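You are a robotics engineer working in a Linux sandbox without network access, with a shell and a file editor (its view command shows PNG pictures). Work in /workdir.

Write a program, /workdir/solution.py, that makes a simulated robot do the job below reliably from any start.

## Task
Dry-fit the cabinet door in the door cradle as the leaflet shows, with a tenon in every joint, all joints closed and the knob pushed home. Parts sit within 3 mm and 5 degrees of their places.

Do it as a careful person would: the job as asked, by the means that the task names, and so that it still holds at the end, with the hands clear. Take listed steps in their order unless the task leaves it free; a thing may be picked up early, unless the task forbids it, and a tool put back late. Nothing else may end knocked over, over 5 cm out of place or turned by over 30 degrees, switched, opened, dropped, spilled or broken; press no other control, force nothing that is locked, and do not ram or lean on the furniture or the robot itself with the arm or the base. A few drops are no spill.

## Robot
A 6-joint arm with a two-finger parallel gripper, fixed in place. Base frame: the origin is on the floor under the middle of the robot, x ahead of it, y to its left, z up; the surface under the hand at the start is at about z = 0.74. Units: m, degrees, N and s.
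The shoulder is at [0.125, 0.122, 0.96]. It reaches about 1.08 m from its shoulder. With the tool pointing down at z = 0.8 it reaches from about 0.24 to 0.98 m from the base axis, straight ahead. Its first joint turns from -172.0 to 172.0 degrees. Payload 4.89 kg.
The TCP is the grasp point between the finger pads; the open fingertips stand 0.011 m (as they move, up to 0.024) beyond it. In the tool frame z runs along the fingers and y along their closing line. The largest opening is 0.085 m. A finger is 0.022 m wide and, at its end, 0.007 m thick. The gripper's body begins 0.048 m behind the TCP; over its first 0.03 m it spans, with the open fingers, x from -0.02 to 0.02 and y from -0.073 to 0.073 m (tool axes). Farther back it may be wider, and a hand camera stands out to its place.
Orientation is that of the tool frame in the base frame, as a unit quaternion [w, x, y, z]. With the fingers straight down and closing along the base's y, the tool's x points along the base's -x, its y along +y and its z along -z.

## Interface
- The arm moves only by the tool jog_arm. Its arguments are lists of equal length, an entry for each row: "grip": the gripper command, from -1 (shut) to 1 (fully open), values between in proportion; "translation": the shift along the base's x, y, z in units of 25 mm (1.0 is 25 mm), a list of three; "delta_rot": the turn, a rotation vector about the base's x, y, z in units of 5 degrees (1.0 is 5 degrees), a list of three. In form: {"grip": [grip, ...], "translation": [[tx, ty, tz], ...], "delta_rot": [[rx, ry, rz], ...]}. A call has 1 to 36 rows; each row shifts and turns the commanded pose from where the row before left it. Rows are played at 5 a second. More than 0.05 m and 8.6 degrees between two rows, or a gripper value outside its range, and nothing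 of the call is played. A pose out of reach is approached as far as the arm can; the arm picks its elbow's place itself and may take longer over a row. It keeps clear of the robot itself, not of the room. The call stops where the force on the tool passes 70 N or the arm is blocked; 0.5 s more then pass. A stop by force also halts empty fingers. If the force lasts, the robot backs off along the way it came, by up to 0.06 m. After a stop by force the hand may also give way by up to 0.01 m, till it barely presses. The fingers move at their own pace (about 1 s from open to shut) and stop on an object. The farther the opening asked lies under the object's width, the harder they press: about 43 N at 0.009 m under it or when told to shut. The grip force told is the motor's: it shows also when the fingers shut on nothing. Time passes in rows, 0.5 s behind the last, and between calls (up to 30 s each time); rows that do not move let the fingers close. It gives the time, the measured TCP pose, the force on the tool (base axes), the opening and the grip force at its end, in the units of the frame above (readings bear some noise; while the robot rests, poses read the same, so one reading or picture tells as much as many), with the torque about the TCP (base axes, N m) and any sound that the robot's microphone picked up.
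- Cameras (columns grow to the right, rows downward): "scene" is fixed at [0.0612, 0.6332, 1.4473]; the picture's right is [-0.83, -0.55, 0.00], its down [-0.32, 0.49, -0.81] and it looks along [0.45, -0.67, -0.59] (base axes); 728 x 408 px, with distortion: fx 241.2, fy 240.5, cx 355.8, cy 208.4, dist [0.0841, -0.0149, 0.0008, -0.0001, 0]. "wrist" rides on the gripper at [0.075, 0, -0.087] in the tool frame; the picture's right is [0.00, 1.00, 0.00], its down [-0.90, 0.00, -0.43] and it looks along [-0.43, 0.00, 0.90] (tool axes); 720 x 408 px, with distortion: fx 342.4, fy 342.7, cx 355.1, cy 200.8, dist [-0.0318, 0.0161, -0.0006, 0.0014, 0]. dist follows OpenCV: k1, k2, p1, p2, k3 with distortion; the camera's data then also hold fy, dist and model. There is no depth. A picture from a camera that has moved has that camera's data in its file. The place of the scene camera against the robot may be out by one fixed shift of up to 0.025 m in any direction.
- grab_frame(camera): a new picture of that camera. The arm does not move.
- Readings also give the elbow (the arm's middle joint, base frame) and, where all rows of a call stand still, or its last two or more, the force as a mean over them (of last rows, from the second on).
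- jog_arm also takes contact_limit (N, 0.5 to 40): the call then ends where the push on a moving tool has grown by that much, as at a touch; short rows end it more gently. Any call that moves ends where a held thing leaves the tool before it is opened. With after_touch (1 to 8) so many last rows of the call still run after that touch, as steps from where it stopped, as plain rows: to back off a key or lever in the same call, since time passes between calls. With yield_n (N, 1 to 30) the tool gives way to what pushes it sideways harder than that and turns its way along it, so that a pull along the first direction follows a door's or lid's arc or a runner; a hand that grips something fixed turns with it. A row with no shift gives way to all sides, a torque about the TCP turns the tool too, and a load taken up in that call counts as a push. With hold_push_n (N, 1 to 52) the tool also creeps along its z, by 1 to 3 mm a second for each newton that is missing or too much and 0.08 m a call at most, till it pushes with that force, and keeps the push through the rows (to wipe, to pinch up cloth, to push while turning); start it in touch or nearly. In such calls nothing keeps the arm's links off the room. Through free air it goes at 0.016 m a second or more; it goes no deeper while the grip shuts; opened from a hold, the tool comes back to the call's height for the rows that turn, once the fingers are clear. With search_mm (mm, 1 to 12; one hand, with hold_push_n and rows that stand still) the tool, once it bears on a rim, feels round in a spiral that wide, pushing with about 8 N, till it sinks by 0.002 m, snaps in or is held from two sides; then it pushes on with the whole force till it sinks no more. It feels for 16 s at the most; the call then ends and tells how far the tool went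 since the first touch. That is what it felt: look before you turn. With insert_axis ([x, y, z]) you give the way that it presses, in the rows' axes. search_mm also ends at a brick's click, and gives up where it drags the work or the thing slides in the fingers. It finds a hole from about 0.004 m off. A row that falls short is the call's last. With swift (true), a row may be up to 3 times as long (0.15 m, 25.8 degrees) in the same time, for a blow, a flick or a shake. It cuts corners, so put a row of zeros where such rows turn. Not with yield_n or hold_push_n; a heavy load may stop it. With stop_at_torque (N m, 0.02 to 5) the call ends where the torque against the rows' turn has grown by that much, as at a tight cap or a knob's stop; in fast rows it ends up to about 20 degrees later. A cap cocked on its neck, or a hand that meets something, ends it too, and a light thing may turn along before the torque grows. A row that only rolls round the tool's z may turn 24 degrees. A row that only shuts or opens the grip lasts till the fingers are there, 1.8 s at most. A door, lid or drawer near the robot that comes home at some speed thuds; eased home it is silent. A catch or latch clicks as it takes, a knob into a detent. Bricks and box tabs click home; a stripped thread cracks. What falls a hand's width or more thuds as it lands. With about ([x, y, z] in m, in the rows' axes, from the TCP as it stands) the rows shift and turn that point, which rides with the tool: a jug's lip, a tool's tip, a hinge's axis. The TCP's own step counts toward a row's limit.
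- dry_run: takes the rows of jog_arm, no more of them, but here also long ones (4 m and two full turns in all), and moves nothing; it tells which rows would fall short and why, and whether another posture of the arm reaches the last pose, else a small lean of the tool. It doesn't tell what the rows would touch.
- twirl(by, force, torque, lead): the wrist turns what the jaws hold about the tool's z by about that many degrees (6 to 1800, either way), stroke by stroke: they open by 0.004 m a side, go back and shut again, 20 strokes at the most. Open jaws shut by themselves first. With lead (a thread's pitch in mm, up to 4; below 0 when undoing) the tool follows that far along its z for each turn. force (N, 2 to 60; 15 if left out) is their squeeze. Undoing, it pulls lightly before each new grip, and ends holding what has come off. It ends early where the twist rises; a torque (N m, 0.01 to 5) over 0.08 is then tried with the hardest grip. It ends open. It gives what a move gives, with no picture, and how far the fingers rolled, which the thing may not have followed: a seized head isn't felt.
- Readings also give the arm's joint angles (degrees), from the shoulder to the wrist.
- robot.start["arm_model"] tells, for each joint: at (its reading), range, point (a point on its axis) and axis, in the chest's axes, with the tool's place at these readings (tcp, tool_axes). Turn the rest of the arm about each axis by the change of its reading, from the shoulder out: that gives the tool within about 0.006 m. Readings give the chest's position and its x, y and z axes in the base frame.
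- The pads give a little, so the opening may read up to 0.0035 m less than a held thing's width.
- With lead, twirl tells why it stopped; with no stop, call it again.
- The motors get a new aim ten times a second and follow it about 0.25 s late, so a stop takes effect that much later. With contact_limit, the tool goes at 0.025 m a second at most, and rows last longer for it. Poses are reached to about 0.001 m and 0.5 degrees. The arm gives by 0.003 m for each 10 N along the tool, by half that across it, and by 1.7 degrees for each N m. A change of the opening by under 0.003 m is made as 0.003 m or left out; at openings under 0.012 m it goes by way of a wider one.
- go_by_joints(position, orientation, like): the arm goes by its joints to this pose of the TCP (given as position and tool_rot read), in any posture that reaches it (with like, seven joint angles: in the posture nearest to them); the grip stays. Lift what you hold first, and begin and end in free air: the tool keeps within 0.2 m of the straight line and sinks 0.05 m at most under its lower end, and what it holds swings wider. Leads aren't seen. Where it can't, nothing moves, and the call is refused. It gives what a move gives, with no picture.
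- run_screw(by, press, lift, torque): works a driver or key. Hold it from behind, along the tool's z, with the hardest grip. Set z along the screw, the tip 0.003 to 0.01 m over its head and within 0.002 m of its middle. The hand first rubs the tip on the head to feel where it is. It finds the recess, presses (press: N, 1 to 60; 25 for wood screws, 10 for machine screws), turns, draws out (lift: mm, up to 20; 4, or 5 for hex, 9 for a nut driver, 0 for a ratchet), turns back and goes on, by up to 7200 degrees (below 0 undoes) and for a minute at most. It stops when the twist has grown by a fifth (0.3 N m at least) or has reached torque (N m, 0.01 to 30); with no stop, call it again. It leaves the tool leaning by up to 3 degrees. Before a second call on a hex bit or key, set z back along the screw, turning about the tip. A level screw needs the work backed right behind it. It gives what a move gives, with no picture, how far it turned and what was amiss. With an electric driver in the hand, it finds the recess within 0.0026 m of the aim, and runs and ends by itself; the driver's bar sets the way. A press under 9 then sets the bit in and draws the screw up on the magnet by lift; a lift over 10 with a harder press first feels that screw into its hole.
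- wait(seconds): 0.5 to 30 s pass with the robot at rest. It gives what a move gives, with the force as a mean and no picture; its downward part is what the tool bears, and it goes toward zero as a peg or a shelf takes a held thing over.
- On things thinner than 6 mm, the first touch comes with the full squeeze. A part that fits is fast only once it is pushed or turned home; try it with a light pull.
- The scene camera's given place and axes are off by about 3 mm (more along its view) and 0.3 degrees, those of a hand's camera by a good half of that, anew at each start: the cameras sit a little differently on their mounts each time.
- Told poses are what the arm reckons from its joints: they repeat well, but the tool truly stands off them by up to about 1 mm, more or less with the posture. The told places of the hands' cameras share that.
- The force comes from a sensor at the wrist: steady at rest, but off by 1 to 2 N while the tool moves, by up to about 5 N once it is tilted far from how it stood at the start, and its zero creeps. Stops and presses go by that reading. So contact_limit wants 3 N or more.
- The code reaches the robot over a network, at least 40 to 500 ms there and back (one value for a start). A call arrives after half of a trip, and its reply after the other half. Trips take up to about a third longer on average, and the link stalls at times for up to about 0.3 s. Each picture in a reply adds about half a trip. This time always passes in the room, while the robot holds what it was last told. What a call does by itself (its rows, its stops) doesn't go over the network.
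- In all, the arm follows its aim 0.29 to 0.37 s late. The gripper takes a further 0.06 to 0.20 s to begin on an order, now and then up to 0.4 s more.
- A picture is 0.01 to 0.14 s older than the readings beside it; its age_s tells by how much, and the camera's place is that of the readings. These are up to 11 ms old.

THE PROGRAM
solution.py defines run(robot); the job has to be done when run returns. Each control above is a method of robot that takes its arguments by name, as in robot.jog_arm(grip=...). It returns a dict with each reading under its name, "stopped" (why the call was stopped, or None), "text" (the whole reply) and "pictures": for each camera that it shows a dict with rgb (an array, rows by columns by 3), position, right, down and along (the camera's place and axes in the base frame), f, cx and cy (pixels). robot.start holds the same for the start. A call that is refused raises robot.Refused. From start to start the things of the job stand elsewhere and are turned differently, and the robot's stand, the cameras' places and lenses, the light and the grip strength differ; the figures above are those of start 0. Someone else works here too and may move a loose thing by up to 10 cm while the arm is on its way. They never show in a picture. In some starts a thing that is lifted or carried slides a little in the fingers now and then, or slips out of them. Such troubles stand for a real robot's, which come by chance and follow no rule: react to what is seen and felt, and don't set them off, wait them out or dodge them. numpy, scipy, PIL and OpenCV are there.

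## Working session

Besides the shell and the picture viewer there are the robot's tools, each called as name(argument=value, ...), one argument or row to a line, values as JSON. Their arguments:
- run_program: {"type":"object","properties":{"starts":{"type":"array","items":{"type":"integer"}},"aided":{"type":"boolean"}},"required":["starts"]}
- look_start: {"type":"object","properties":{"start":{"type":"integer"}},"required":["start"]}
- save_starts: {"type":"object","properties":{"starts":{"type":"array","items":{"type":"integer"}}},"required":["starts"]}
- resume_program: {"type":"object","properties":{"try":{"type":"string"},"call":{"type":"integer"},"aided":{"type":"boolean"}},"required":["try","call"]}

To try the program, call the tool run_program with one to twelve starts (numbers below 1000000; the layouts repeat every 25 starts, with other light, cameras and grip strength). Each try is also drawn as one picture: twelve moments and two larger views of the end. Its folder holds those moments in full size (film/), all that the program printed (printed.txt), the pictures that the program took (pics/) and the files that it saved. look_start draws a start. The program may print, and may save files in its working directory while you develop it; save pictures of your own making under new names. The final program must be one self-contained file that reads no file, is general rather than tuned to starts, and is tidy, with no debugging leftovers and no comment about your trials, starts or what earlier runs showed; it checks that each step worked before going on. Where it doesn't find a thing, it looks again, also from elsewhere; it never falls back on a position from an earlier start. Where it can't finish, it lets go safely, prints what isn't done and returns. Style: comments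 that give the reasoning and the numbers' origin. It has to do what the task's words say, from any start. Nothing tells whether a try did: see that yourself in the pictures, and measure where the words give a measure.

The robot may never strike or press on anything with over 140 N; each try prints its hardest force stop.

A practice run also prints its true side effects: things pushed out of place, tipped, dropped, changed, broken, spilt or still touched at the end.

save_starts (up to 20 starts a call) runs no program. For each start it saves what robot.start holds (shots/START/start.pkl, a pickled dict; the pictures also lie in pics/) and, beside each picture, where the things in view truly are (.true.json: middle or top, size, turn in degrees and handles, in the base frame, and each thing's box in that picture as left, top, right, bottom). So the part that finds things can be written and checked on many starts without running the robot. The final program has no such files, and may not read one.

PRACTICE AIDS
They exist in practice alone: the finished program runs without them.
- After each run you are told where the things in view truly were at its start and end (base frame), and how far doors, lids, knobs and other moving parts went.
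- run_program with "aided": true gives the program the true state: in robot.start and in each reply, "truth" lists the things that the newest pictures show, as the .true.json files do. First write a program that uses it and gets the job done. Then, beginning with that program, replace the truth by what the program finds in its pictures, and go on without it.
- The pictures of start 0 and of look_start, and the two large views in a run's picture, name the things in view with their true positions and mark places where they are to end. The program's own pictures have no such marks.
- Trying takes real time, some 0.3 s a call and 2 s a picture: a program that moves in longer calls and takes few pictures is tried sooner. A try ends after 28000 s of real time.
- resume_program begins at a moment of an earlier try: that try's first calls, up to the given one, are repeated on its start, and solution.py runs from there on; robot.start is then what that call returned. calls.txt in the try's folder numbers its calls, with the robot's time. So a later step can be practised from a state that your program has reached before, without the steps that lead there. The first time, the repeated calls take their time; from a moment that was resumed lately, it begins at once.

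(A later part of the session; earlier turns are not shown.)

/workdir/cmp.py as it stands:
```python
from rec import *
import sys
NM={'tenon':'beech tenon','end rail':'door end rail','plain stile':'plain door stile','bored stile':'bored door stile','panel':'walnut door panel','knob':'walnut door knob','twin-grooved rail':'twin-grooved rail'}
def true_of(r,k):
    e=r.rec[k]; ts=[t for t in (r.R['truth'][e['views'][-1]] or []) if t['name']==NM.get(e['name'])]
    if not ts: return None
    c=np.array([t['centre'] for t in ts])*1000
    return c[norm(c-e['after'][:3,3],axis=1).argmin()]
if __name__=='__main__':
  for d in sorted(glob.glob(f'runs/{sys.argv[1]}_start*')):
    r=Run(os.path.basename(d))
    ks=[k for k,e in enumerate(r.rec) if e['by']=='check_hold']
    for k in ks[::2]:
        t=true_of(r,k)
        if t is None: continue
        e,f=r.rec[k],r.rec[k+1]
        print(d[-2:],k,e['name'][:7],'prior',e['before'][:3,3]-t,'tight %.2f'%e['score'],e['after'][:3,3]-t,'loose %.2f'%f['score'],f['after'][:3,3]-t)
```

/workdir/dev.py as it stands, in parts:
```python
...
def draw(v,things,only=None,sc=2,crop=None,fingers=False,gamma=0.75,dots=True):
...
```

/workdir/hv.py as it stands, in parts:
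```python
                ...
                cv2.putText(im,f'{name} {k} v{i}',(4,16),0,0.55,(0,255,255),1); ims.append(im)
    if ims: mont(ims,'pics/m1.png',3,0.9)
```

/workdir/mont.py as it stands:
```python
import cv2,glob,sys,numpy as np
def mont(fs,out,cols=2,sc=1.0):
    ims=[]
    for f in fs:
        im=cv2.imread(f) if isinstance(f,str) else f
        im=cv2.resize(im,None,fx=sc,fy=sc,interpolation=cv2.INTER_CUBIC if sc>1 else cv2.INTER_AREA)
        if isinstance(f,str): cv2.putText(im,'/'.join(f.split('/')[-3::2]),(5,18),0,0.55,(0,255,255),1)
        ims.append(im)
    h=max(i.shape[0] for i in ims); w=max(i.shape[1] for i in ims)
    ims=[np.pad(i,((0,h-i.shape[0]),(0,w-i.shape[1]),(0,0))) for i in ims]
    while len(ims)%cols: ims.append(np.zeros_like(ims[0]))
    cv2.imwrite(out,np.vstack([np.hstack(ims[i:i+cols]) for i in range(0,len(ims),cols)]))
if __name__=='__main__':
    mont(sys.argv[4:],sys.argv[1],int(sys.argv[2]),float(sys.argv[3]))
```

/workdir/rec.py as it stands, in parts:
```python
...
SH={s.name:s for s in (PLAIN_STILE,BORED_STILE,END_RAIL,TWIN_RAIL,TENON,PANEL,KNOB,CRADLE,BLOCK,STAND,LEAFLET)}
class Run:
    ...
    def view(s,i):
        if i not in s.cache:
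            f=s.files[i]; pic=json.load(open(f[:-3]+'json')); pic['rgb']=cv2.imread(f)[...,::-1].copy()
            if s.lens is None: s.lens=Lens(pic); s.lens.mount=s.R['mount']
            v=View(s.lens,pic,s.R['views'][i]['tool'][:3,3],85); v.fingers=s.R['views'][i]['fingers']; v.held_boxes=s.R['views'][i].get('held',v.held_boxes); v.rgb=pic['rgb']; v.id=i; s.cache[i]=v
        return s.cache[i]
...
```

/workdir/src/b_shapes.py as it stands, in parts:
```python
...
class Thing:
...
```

run_program(
  starts=[26,27,32,34],
  aided=true,
)

```text
start 26: the program ran to its end; ended at 709 s after 431 calls; force stops 0; side effects: none; picture: runs/035_start26/film.png
truly, at the start (base frame, m): plain door stile middle [0.738, -0.229, 0.762], turned -90.0 degrees; bored door stile middle [0.46, -0.276, 0.762], turned -102.0 degrees; door end rail middle [0.657, 0.015, 0.795], turned -173.0 degrees; beech tenon middle [0.654, -0.509, 0.772], turned -116.0 degrees; beech tenon middle [0.676, -0.59, 0.772], turned -116.0 degrees; twin-grooved rail middle [0.555, -0.143, 0.795], turned -124.0 degrees; beech tenon middle [0.626, -0.566, 0.772], turned -116.0 degrees; beech tenon middle [0.753, -0.557, 0.772], turned -116.0 degrees; door end rail middle [0.795, -0.172, 0.795], turned -115.0 degrees; beech tenon middle [0.704, -0.533, 0.772], turned -116.0 degrees; beech tenon middle [0.725, -0.614, 0.772], turned -116.0 degrees; walnut door panel middle [0.684, 0.128, 0.81], turned -84.0 degrees; walnut door panel middle [0.744, 0.134, 0.81], turned -84.0 degrees; walnut door knob middle [0.567, -0.312, 0.76], turned 148.0 degrees; rail stand middle [0.625, 0.121, 0.752], turned -84.0 degrees
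truly, at the end (base frame, m): plain door stile middle [0.738, -0.229, 0.762], turned -90.0 degrees; bored door stile middle [0.46, -0.276, 0.762], turned -102.0 degrees; door end rail middle [0.655, 0.001, 0.772], turned -178.0 degrees; beech tenon middle [0.654, -0.509, 0.772], turned -116.0 degrees; beech tenon middle [0.676, -0.59, 0.772], turned -116.0 degrees; twin-grooved rail middle [0.555, -0.143, 0.795], turned -124.0 degrees; beech tenon middle [0.626, -0.566, 0.772], turned -116.0 degrees; beech tenon middle [0.753, -0.557, 0.772], turned -116.0 degrees; door end rail middle [0.795, -0.172, 0.795], turned -115.0 degrees; beech tenon middle [0.704, -0.533, 0.772], turned -116.0 degrees; beech tenon middle [0.725, -0.614, 0.772], turned -116.0 degrees; walnut door panel middle [0.686, 0.023, 0.775], turned -78.0 degrees; walnut door panel middle [0.744, 0.134, 0.81], turned -84.0 degrees; walnut door knob middle [0.567, -0.312, 0.76], turned 148.0 degrees
EXC travel:1189 < _travel:2158 < look_at:1236 < look_around:1607 < track_down:1633 < recover:1621 Failed('the arm was stopped on its way (None)')
cpu 143 MB 1041 seats 0

start 27: the program ran to its end; ended at 1199 s after 726 calls; force stops 0; side effects: none; picture: runs/035_start27/film.png
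truly, at the start (base frame, m): plain door stile middle [0.749, -0.058, 0.762], turned -90.0 degrees; bored door stile middle [0.651, 0.016, 0.762], turned 83.0 degrees; door end rail middle [0.74, 0.379, 0.795], turned 167.0 degrees; beech tenon middle [0.817, -0.295, 0.772], turned -112.0 degrees; beech tenon middle [0.845, -0.375, 0.772], turned -112.0 degrees; twin-grooved rail middle [0.754, 0.152, 0.795], turned 167.0 degrees; beech tenon middle [0.794, -0.355, 0.772], turned -112.0 degrees; beech tenon middle [0.92, -0.336, 0.772], turned -112.0 degrees; door end rail middle [0.617, 0.214, 0.795], turned -20.0 degrees; beech tenon middle [0.868, -0.315, 0.772], turned -112.0 degrees; beech tenon middle [0.896, -0.395, 0.772], turned -112.0 degrees; walnut door panel middle [0.86, 0.25, 0.81], turned -90.0 degrees; walnut door panel middle [0.92, 0.25, 0.81], turned -90.0 degrees; walnut door knob middle [0.652, -0.285, 0.76], turned 52.0 degrees; rail stand middle [0.8, 0.25, 0.752], turned -90.0 degrees
truly, at the end (base frame, m): plain door stile middle [0.719, -0.034, 0.762], turned -90.0 degrees; bored door stile middle [0.651, 0.016, 0.762], turned 83.0 degrees; door end rail middle [0.66, 0.449, 0.795], turned -180.0 degrees; beech tenon middle [0.817, -0.295, 0.772], turned -112.0 degrees; beech tenon middle [0.845, -0.375, 0.772], turned -112.0 degrees; twin-grooved rail middle [0.659, -0.487, 0.795], turned 120.0 degrees; beech tenon middle [0.794, -0.355, 0.772], turned -112.0 degrees; beech tenon middle [0.92, -0.336, 0.772], turned -112.0 degrees; door end rail middle [0.617, 0.214, 0.795], turned -20.0 degrees; beech tenon middle [0.868, -0.315, 0.772], turned -112.0 degrees; beech tenon middle [0.896, -0.395, 0.772], turned -112.0 degrees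; walnut door panel middle [0.894, 0.252, 0.813], turned -90.0 degrees; walnut door knob middle [0.652, -0.285, 0.76], turned 52.0 degrees; rail stand middle [0.803, 0.252, 0.752], turned -90.0 degrees; tenon block middle [0.829, -0.334, 0.752], turned -112.0 degrees; cabinet door leaflet middle [1.131, -0.034, 0.873], turned -87.0 degrees
cpu 87 MB 447 seats 0

start 32: the program ran to its end; ended at 1810 s after 1188 calls; force stops 0; side effects: none; picture: runs/035_start32/film.png
truly, at the start (base frame, m): plain door stile middle [0.539, -0.039, 0.762], turned -101.0 degrees; bored door stile middle [0.45, -0.214, 0.762], turned -97.0 degrees; door end rail middle [0.44, 0.17, 0.795], turned -128.0 degrees; beech tenon middle [0.59, -0.414, 0.772], turned -54.0 degrees; beech tenon middle [0.672, -0.433, 0.772], turned -54.0 degrees; twin-grooved rail middle [0.524, 0.364, 0.795], turned -92.0 degrees; beech tenon middle [0.628, -0.465, 0.772], turned -54.0 degrees; beech tenon middle [0.679, -0.349, 0.772], turned -54.0 degrees; door end rail middle [0.726, 0.105, 0.795], turned 137.0 degrees; beech tenon middle [0.635, -0.381, 0.772], turned -54.0 degrees; beech tenon middle [0.717, -0.401, 0.772], turned -54.0 degrees; walnut door panel middle [0.735, 0.246, 0.81], turned -94.0 degrees; walnut door panel middle [0.795, 0.242, 0.81], turned -94.0 degrees; walnut door knob middle [0.651, -0.07, 0.772], turned 33.0 degrees; tenon block middle [0.629, -0.425, 0.752], turned -54.0 degrees
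truly, at the end (base frame, m): plain door stile middle [0.55, -0.084, 0.762], turned -90.0 degrees; bored door stile middle [0.45, -0.214, 0.762], turned -97.0 degrees; door end rail middle [0.44, 0.17, 0.795], turned -128.0 degrees; twin-grooved rail middle [0.524, 0.364, 0.795], turned -92.0 degrees; beech tenon middle [0.679, -0.349, 0.772], turned -54.0 degrees; door end rail middle [0.666, 0.428, 0.795], turned 60.0 degrees; beech tenon middle [0.717, -0.401, 0.772], turned -54.0 degrees; walnut door panel middle [0.735, 0.246, 0.81], turned -94.0 degrees; walnut door panel middle [0.745, 0.013, 0.751], turned -11.0 degrees; walnut door knob middle [0.459, -0.628, 0.76], turned -16.0 degrees; tenon block middle [0.629, -0.425, 0.752], turned -54.0 degrees; rail stand middle [0.675, 0.25, 0.752], turned -94.0 degrees; cabinet door leaflet middle [0.951, -0.127, 0.873], turned -91.0 degrees
cpu 279 MB 448 seats 0

start 34: the program ran to its end; ended at 814 s after 440 calls; force stops 0; side effects: none; picture: runs/035_start34/film.png
truly, at the start (base frame, m): plain door stile middle [0.559, -0.025, 0.762], turned 76.0 degrees; bored door stile middle [0.469, 0.053, 0.762], turned -88.0 degrees; door end rail middle [0.604, 0.178, 0.795], turned 135.0 degrees; beech tenon middle [0.711, -0.325, 0.772], turned -75.0 degrees; beech tenon middle [0.781, -0.373, 0.772], turned -75.0 degrees; twin-grooved rail middle [0.849, 0.241, 0.795], turned 13.0 degrees; beech tenon middle [0.728, -0.387, 0.772], turned -75.0 degrees; beech tenon middle [0.817, -0.297, 0.772], turned -75.0 degrees; door end rail middle [0.559, 0.399, 0.795], turned 108.0 degrees; beech tenon middle [0.764, -0.311, 0.772], turned -75.0 degrees; beech tenon middle [0.834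, -0.359, 0.772], turned -75.0 degrees; walnut door panel middle [0.71, 0.3, 0.81], turned -90.0 degrees; walnut door panel middle [0.77, 0.3, 0.81], turned -90.0 degrees; walnut door knob middle [0.821, -0.086, 0.76], turned -123.0 degrees; tenon block middle [0.743, -0.35, 0.752], turned -75.0 degrees
truly, at the end (base frame, m): plain door stile middle [0.559, -0.025, 0.762], turned 76.0 degrees; bored door stile middle [0.469, 0.053, 0.762], turned -88.0 degrees; door end rail middle [0.604, 0.178, 0.795], turned 135.0 degrees; beech tenon middle [0.711, -0.325, 0.772], turned -75.0 degrees; beech tenon middle [0.781, -0.373, 0.772], turned -75.0 degrees; twin-grooved rail middle [0.847, 0.169, 0.75], turned 2.0 degrees; beech tenon middle [0.728, -0.387, 0.772], turned -75.0 degrees; beech tenon middle [0.817, -0.297, 0.772], turned -75.0 degrees; door end rail middle [0.559, 0.399, 0.795], turned 108.0 degrees; beech tenon middle [0.764, -0.311, 0.772], turned -75.0 degrees; beech tenon middle [0.834, -0.359, 0.772], turned -75.0 degrees; walnut door panel middle [0.71, 0.3, 0.81], turned -90.0 degrees; walnut door panel middle [0.77, 0.294, 0.817], turned 90.0 degrees; walnut door knob middle [0.821, -0.086, 0.76], turned -123.0 degrees; rail stand middle [0.65, 0.3, 0.752], turned -90.0 degrees; cabinet door leaflet middle [0.974, -0.033, 0.873], turned -88.0 degrees
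cpu 89 MB 444 seats 0
```

```bash
cd /workdir; python3 logs.py 035
```

```text
26 |gp <fell@118> <found 684,129,823 up 0.0 0.0 -1.0 s0.50 @150> H(-1,17,0) <failed READY 1@170> h|gp <lost@190> <found 682,128,810 up 0.0 0.1 -1.0 s0.72 @222> <fell@241> <found 687,23,775 up 0.4 -0.9 -0.2 s0.62 @279> <found 715,130,782 up -0.1 1.0 -0.2 s0.29 @301> <found 711,138,773 up -0.1 1.0 -0.0 s0.27 @362> <found 713,125,774 up 0.0 -1.0 -0.0 s0.30 @389> EXC travel:1189 < _travel:2158 < look_at:1236 < look_around:1607 < track_down:1633 < recover:1..ound:1607 < track_down:1633 < recover:1621 Failed('the arm was stopped on its way (None)')
27 |gp <fell@120> <found 860,250,810 up -0.0 0.0 1.0 s0.77 @154> h <failed READY 1@174> h|gp <lost@193> <found 864,250,810 up -0.0 -0.1 -1.0 s0.83 @227> <fell@245> <found 892,251,817 up 0.1 0.6 -0.8 s0.65 @280> <drag panel 0 0 18 [-20.04 160.00 0.00]@280> <found 898,252,819 up -0.0 -0.6 -0.8 s0.53 @323> <park c0 up 0 0 1> h <park c0 up 0 0 1> h <park c1 up 0 0 1> h <park c1 up 0 0 1> h <park c1 up 0 0 1> h <park c1 up 0 0 1> H(0,20,-0) <park c1 up 0 0 1> h <park c1 up 0 0 1> h <park c1 up 0 0 1> h <park c1 up 0 0 1> h <park c1 up 0 0 1> h
32 |gp <fell@120> <found 744,13,751 up 0.1 -1.0 0.0 s0.55 @155> <found 785,142,750 up -0.0 -1.0 -0.0 s0.70 @178> <park c12 up 0 0 1> H(-1,0,0) <park c1 up 0 0 1> h <park c1 up 0 0 1> h <park c1 up 0 0 1> h <park c1 up 0 0 1> h <park c1 up 0 0 1> h <park c1 up 0 0 1> h <park c1 up 0 0 1> h <park c1 up 0 0 1> h <park c1 up 0 0 1> h <park c1 up 0 0 1> H(1,20,-0) <park c1 up 0 0 1> h <park c1 up 0 0 1> h|gp <park c1 up 0 0 1> h <park c1 up 0 0 1> h <park c1 up 0 0 1> h <park c1 up 0 0 1> h <park c1 up 0 0 1> h <park c1 up 0 0 1> h <park c1 up 0 0 1> h <park c1 up 0 0 1> h <park c1 up 0 0 1> h <park c1 up 0 0 1> h <park c1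 up 0 0 1> h <park c1 up 0 0 1> h <park c1 up 0 0 1> h <park c1 up 0 0 1> h
34 |gp SLIP@118 <fell@118> <found 770,299,825 up 0.0 0.0 1.0 s0.50 @152> H(-0,15,0) <failed READY 1@172> h|gp <fell@205> <found 801,292,765 up 0.2 1.0 0.2 s0.61 @242> <found 847,168,750 up 0.0 1.0 0.0 s0.74 @265> <drag panel 0 -60 13 [120.04 29.86 0.00]@265> <found 860,308,756 up 0.1 1.0 0.1 s0.57 @313> <drag panel 0 0 7 [60.01 9.93 0.00]@313> <found 895,317,743 up -0.0 1.0 0.0 s0.73 @362> <drag panel 0 0 48 [-437.35 190.52 0.00]@362> <found 463,503,743 up 0.0 1.0 0.0 s0.76 @411> H(-3,15,-0) <failed READY 4@433> H(3,1,2)
```

```bash
cd /workdir; cat hv.py; cat > sv.py <<'E'
# show views with the model at a snapshot: python3 sv.py RUN call [n]
from rec import *
import sys
r=Run(sys.argv[1]); ims=[]
for call in map(int,sys.argv[2].split(',')):
    S=[s for s in r.R['snaps'] if s['call']>=call]; S=S[0] if S else r.R
    T=[Thing(SH[n],p) for n,p in S['things']]; st=[t for t,f in zip(T,S.get('strayed',[])) if f]
    ids=[i for i,v in enumerate(r.R['views']) if v['call']<=call][-5:]
    for i in ids[1::3]:
        v=r.view(i); im=draw(v,T,st,sc=1); cv2.putText(im,f'c{call} v{i}',(4,16),0,0.55,(0,255,255),1); ims.append(im)
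mont(ims,'pics/m1.png',2,1)
E
python3 sv.py 035_start27 323; cp pics/m1.png pics/a.png; python3 sv.py 035_start32 178;  cp pics/m1.png pics/b.png; python3 sv.py 035_start26 279; python3 -c "
import cv2,numpy as np
cv2.imwrite('pics/m1.png',np.vstack([cv2.imread('pics/'+n+'.png') for n in ('a','b','m1')]))"
```

```text
from cmp import *
def truth_near(r,h):
    ts=[t for i in h['views'] for t in (r.R['truth'][i] or []) if t['name']==NM.get(h['name'])]
    T=[p[:3,3] for n,p in h['things'] if n==h['name']]
    ts=[t for t in ts if all(norm(np.array(t['centre'])*1000-p)>5 for p in T)]
    return ts[-1] if ts else None
if __name__=='__main__':
    ims=[]
    for a in sys.argv[1:]:
        name,ks=a.split(':'); r=Run(name)
        if not ks:
            for k,h in enumerate(r.R['hunts']):
                t=truth_near(r,h); print(k,h['call'],h['name'],h['scatter'],h['result'][:3,3],h['result'][2,:3],t and (np.array(t['centre'])*1000,t['tilt']))
            continue
        for k in map(int,ks.split(',')):
            h=r.R['hunts'][k]; T=[Thing(SH[n],p) for n,p in h['things']]; th=Thing(SH[h['name']],h['result']); cr=[t for t in T if t.shape is CRADLE][0]; t=truth_near(r,h)
            for i in h['views'][:5:2]:
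                v=r.view(i); tr=Traces(v,T,cr); im=draw(v,T,[th],sc=1,dots=True); im[tr.distance.min(0)==0]=(255,255,0)
                if t: cv2.circle(im,tuple(v.project(np.array([t['centre']])*1000)[0].astype(int)),26,(255,0,255),1)
                cv2.putText(im,f'{name} {k} v{i}',(4,16),0,0.55,(0,255,255),1); ims.append(im)
    if ims: mont(ims,'pics/m1.png',3,0.9)
```

View /workdir/pics/m1.png

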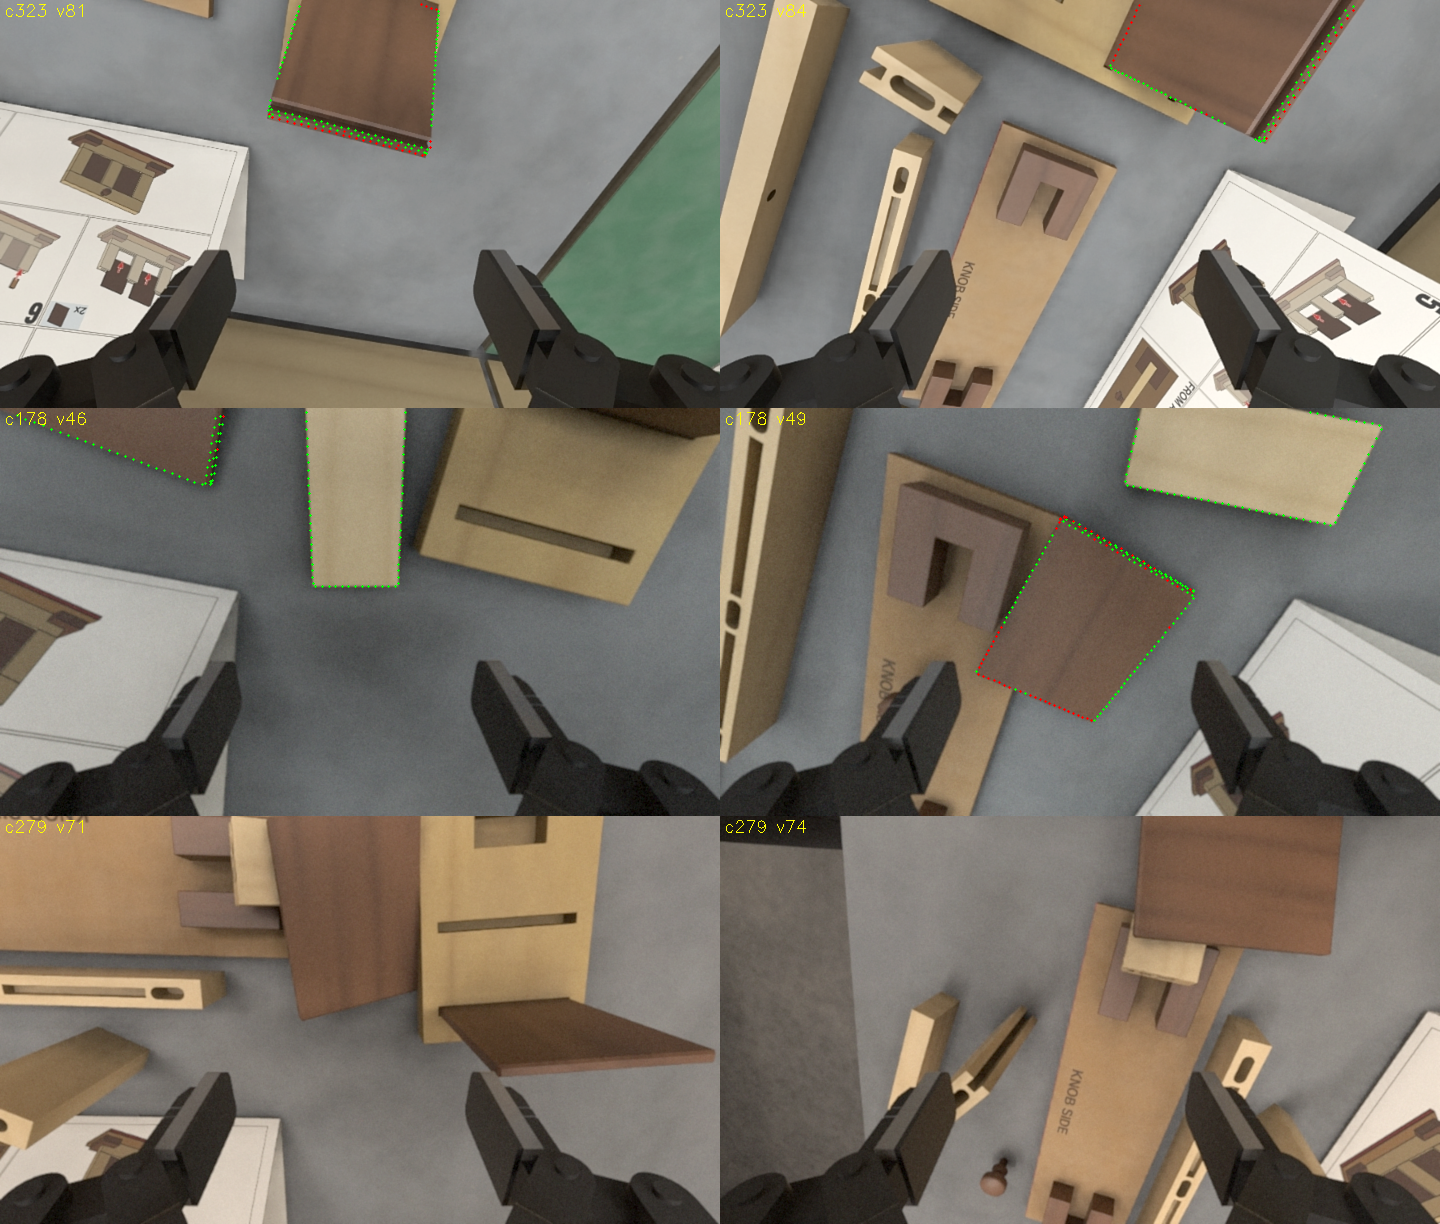

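```bash
cd /workdir; grep -n -B4 -A3 "hold .* \[[-0-9.]* [-0-9.]* [12][0-9]\.[0-9]*\] " runs/035_start{26,27,32,34}/log.txt | cut -c14-140 | head -70; grep -B3 -A2 "left the tool" runs/035_start34/log.txt | cut -c1-250
```

```text
t26/log.txt-18-135 guess [684.13 128.18 824.84] [-0.01 -0.00 -1.00]
t26/log.txt-19-150 make_out [85.56 83.26]
t26/log.txt-20-150 found panel [684.24 128.94 823.20] [0.00 0.02 -1.00] 0.50
t26/log.txt-21-165 grip 6.00 6.00 [-0.35 0.19 0.21]
t26/log.txt:22:170 hold 0.62 0.80 [-0.90 0.05 16.69] [0.02 0.18 0.06]
t26/log.txt-23-170 failed READY 1
t26/log.txt-24-174 hold 0.72 0.72 [0.26 0.02 -0.18] [-0.00 0.21 -0.00]
t26/log.txt-25-177 probe [685.10 128.70 869.50] [-0.02 -0.13 0.01]

t27/log.txt-82-495 probe [720.00 -34.80 783.70] [-0.06 -0.33 3.43]
t27/log.txt-83-496 probe [720.00 -34.80 783.70] [-0.06 -0.33 4.52]
t27/log.txt-84-498 park plain stile 1.16 [718.71 -34.60 762.50] [0.00 0.00 1.00]
t27/log.txt-85-523 grip 19.80 20.00 [-0.16 -0.30 -0.00]
t27/log.txt:86:527 hold 0.39 0.97 [0.21 0.07 19.91] [-0.00 -0.29 0.05]
t27/log.txt-87-530 probe [718.80 -34.50 804.90] [0.03 0.11 0.21]
t27/log.txt-88-531 probe [718.80 -34.50 804.40] [0.11 0.06 0.16]
t27/log.txt-89-532 probe [719.00 -34.60 804.10] [-0.11 0.09 1.02]

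t32/log.txt-99-542 probe [548.00 -85.40 784.00] [-0.15 -0.06 1.07]
t32/log.txt-100-543 probe [548.00 -85.40 784.00] [-0.11 -0.19 4.09]
t32/log.txt-101-545 park plain stile 1.16 [547.81 -84.57 762.50] [0.00 0.00 1.00]
t32/log.txt-102-571 grip 20.20 20.00 [0.01 0.48 0.28]
t32/log.txt:103:575 hold 0.27 0.92 [1.04 0.25 19.54] [-0.01 -0.04 0.03]
t32/log.txt-104-578 probe [547.50 -85.10 805.00] [0.24 -0.23 0.06]
t32/log.txt-105-579 probe [547.50 -85.10 804.60] [0.11 -0.27 0.52]
t32/log.txt-106-580 probe [547.40 -85.10 803.90] [0.21 -0.42 2.82]

t34/log.txt-18-137 guess [769.86 298.86 808.28] [-0.00 0.01 -1.00]
t34/log.txt-19-152 make_out [92.64 56.42]
t34/log.txt-20-152 found panel [769.68 299.19 825.18] [0.00 0.02 1.00] 0.50
t34/log.txt-21-167 grip 5.90 6.00 [1.05 0.24 -0.40]
t34/log.txt:22:172 hold 0.63 0.83 [-0.40 -0.01 15.44] [0.04 0.25 0.03]
t34/log.txt-23-172 failed READY 1
t34/log.txt-24-177 hold 0.79 0.79 [0.11 -0.02 -0.11] [0.02 0.07 0.00]
t34/log.txt-25-180 probe [769.20 299.00 868.20] [-0.04 -0.17 0.08]

t34/log.txt-50-391 guess [463.43 503.03 741.75] [0.03 -1.00 -0.02]
t34/log.txt-51-411 make_out [201.18 235.08]
t34/log.txt-52-411 found panel [463.25 503.29 743.20] [0.00 1.00 0.00] 0.76
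t34/log.txt-53-428 grip 6.30 6.00 [0.12 -1.25 0.21]
t34/log.txt:54:433 hold 0.69 0.89 [-3.21 -0.03 15.42] [0.05 -0.18 -0.00]
t34/log.txt-55-433 failed READY 4
t34/log.txt-56-437 hold 0.77 0.85 [3.37 0.39 0.66] [-0.40 2.45 -0.06]
102 stock []
102 plan gym panel 0.00
116 grip 5.90 6.00 [0.10 0.16 0.37]
118 STOP stopped in row 5: the held thing left the tool; the commanded pose is now the measured one
118 fell panel [770.02 298.64 953.81]
137 guess [769.86 298.86 808.28] [-0.00 0.01 -1.00]
```

```bash
cd /workdir; for f in $(grep -l "left the tool" runs/0{1,2,3}*/log.txt); do echo $f; grep -B2 -A1 "left the tool" $f | cut -c1-110 | grep -v "^--" | tr '\n' ';' | cut -c1-520; echo; done | head -60
```

```text
runs/020_start25/log.txt
97 ink [0.27 10.66];97 plan plain stile 1.64 [-0.00 24.00 20.00 -0.00];116 STOP stopped in row 4: the held thing left the tool; the commanded pose is now the measured one;periment') or _run)(c);

runs/022_start27/log.txt
214 check 0.88 [-1.16 0.41 -1.04] [0.01 0.30 -0.04];214 plan middle lower tenon 3.91 [-0.00 11.00 8.00 -0.00];240 STOP stopped in row 5: the held thing left the tool; the commanded pose is now the measured one;240 TEXT heard: thud;

runs/022_start50/log.txt
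400 check 0.78 [-0.41 0.38 0.84] [-0.20 -0.03 0.34];400 plan middle rail 1.66 [-0.00 32.00 20.00 -0.00];421 STOP stopped in row 5: the held thing left the tool; the commanded pose is now the measured one;EXC play:815 < follow:823 < travel:965 < feel_into_joint:1420 < fill:1513 < run:1522 Slipped('the part left th;

runs/025_start25/log.txt
400 plan middle rail 2.24 [-0.00 -38.00 20.00 -0.00];428 grip 20.10 20.00 [-1.14 0.07 0.52];432 STOP stopped in row 21: the held thing left the tool; the commanded pose is now the measured one;432 TEXT heard: thud;

runs/025_start27/log.txt
623 plan first upper tenon 6.03 [-15.00 -16.77 8.00 3.81];648 grip 8.00 8.00 [-0.05 0.37 0.30];650 STOP stopped in row 4: the held thing left the tool; the commanded pose is now the measured one;650 fell tenon [868.13 -315.58 914.62];

runs/025_start31/log.txt
570 plan last panel 2.46 [-0.00 -38.00 6.00 -0.00];600 grip 6.10 6.00 [0.49 0.45 0.24];602 STOP stopped in row 5: the held thing left the tool; the commanded pose is now the measured one;602 fell panel [820.48 300.60 979.14];

runs/025_start34/log.txt
283 plan last lower tenon 4.95 [-0.00 -16.40 8.00 0.00];309 grip 7.90 8.00 [-0.42 1.10 0.30];312 STOP stopped in row 9: the held thing left the tool; the commanded pose is now the measured one;312 TEXT heard: thud;

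runs/025_start36/log.txt
617 plan first upper tenon 6.10 [15.00 -16.77 8.00 -3.81];645 grip 8.00 8.00 [-0.01 -0.75 0.21];648 STOP stopped in row 3: the held thing left the tool; the commanded pose is now the measured one;648 TEXT heard: thud;

runs/035_start34/log.txt
102 plan gym panel 0.00;116 grip 5.90 6.00 [0.10 0.16 0.37];118 STOP stopped in row 5: the held thing left the tool; the commanded pose is now the measured one;118 fell panel [770.02 298.64 953.81];
```

```bash
cd /workdir; grep -B3 -A1 "TEXT.*reach\|STOP" runs/035_start26/log.txt | tail -8 | cut -c1-260; tail -3 runs/035_start26/calls.txt | cut -c1-400; cat dev.py | head -40
```

```text
389 make_out [-17.91 -28.57 -17.93 -28.60 -9.10 -20.07 -9.09 -20.07]
389 found end rail [712.77 124.70 773.52] [0.00 -1.00 -0.00] 0.30
428 guess [-130.74 -328.61 756.66] [-0.27 -0.96 -0.10]
431 TEXT out of reach, approached as far as the arm can: row 12 (row 12: the arm would meet the robot's body; short by 0.016 m and 1.0 degrees)
EXC travel:1189 < _travel:2158 < look_at:1236 < look_around:1607 < track_down:1633 < recover:1621 Failed('the arm was stopped on its way (None)')
429 701.0 s jog_arm
430 705.6 s jog_arm
431 708.8 s jog_arm
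import pickle,glob,cv2,numpy as np,sys,time
def load(files=None):
    g={}
    src=''.join(open(f).read() for f in sorted(glob.glob('/workdir/src/[a-y]_*.py')))
    exec(compile(src,'solution_src','exec'),g); open('/tmp/solution_src','w').write(src); return g
globals().update({k:v for k,v in load().items() if not k.startswith('__')})
from mont import mont
def old_views(run):
    S=pickle.load(open(f'/workdir/runs/{run}/shots.pkl','rb')); S=[s for s in S if s['pic']['rgb'].shape[1]==720]; lens=Lens(S[0]['pic']); V=[]
    for s in S:
        v=View(lens,s['pic'],np.array(s['last']['position'])*1000,s['last']['grip_width']*1000); v.rgb=s['pic']['rgb']; v.truth=s['rd'].get('truth'); v.tag=s['tag']; V.append(v)
    return V
def draw(v,things,only=None,sc=2,crop=None,fingers=False,gamma=0.75,dots=True):
    im=cv2.resize(v.rgb[...,::-1],None,fx=sc,fy=sc,interpolation=cv2.INTER_CUBIC); im=(255*(im/255.)**gamma).astype(np.uint8)
    for t in (things if only is None else only) if dots else []:
        tr=Tracks(v,t,things,2)
        if not tr.count: continue
        o,s=tr.nearest(2)
        for u,q in zip(tr.pixels,s*np.exp(-0.5*(o/0.8)**2)): cv2.circle(im,tuple(((u+.5)*sc-.5).round().astype(int)),1,(0,255,0) if q>0.4 else (0,0,255),-1)
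    if fingers:
        for b in v.fingers: cv2.polylines(im,[cv2.convexHull((v.project(corners(b))*sc).astype(np.int32))],True,(255,255,0),1)
    if crop is not None:
        u=v.project(np.array([crop[0]],float))[0]; w,h=crop[1:]; x=int(np.clip(u[0]-w/2,0,720-w)*sc); y=int(np.clip(u[1]-h/2,0,408-h)*sc); im=im[y:y+int(h*sc),x:x+int(w*sc)]
    return im
def ps(p):
    r=rotation_between(turn(z=heading(p)),p)
    return '(%.2f %.2f %.2f yaw %.2f tilt %.2f %.2f)'%(*p[:3,3],heading(p),r[0],r[1])
np.set_printoptions(precision=2,suppress=True,linewidth=150)
```

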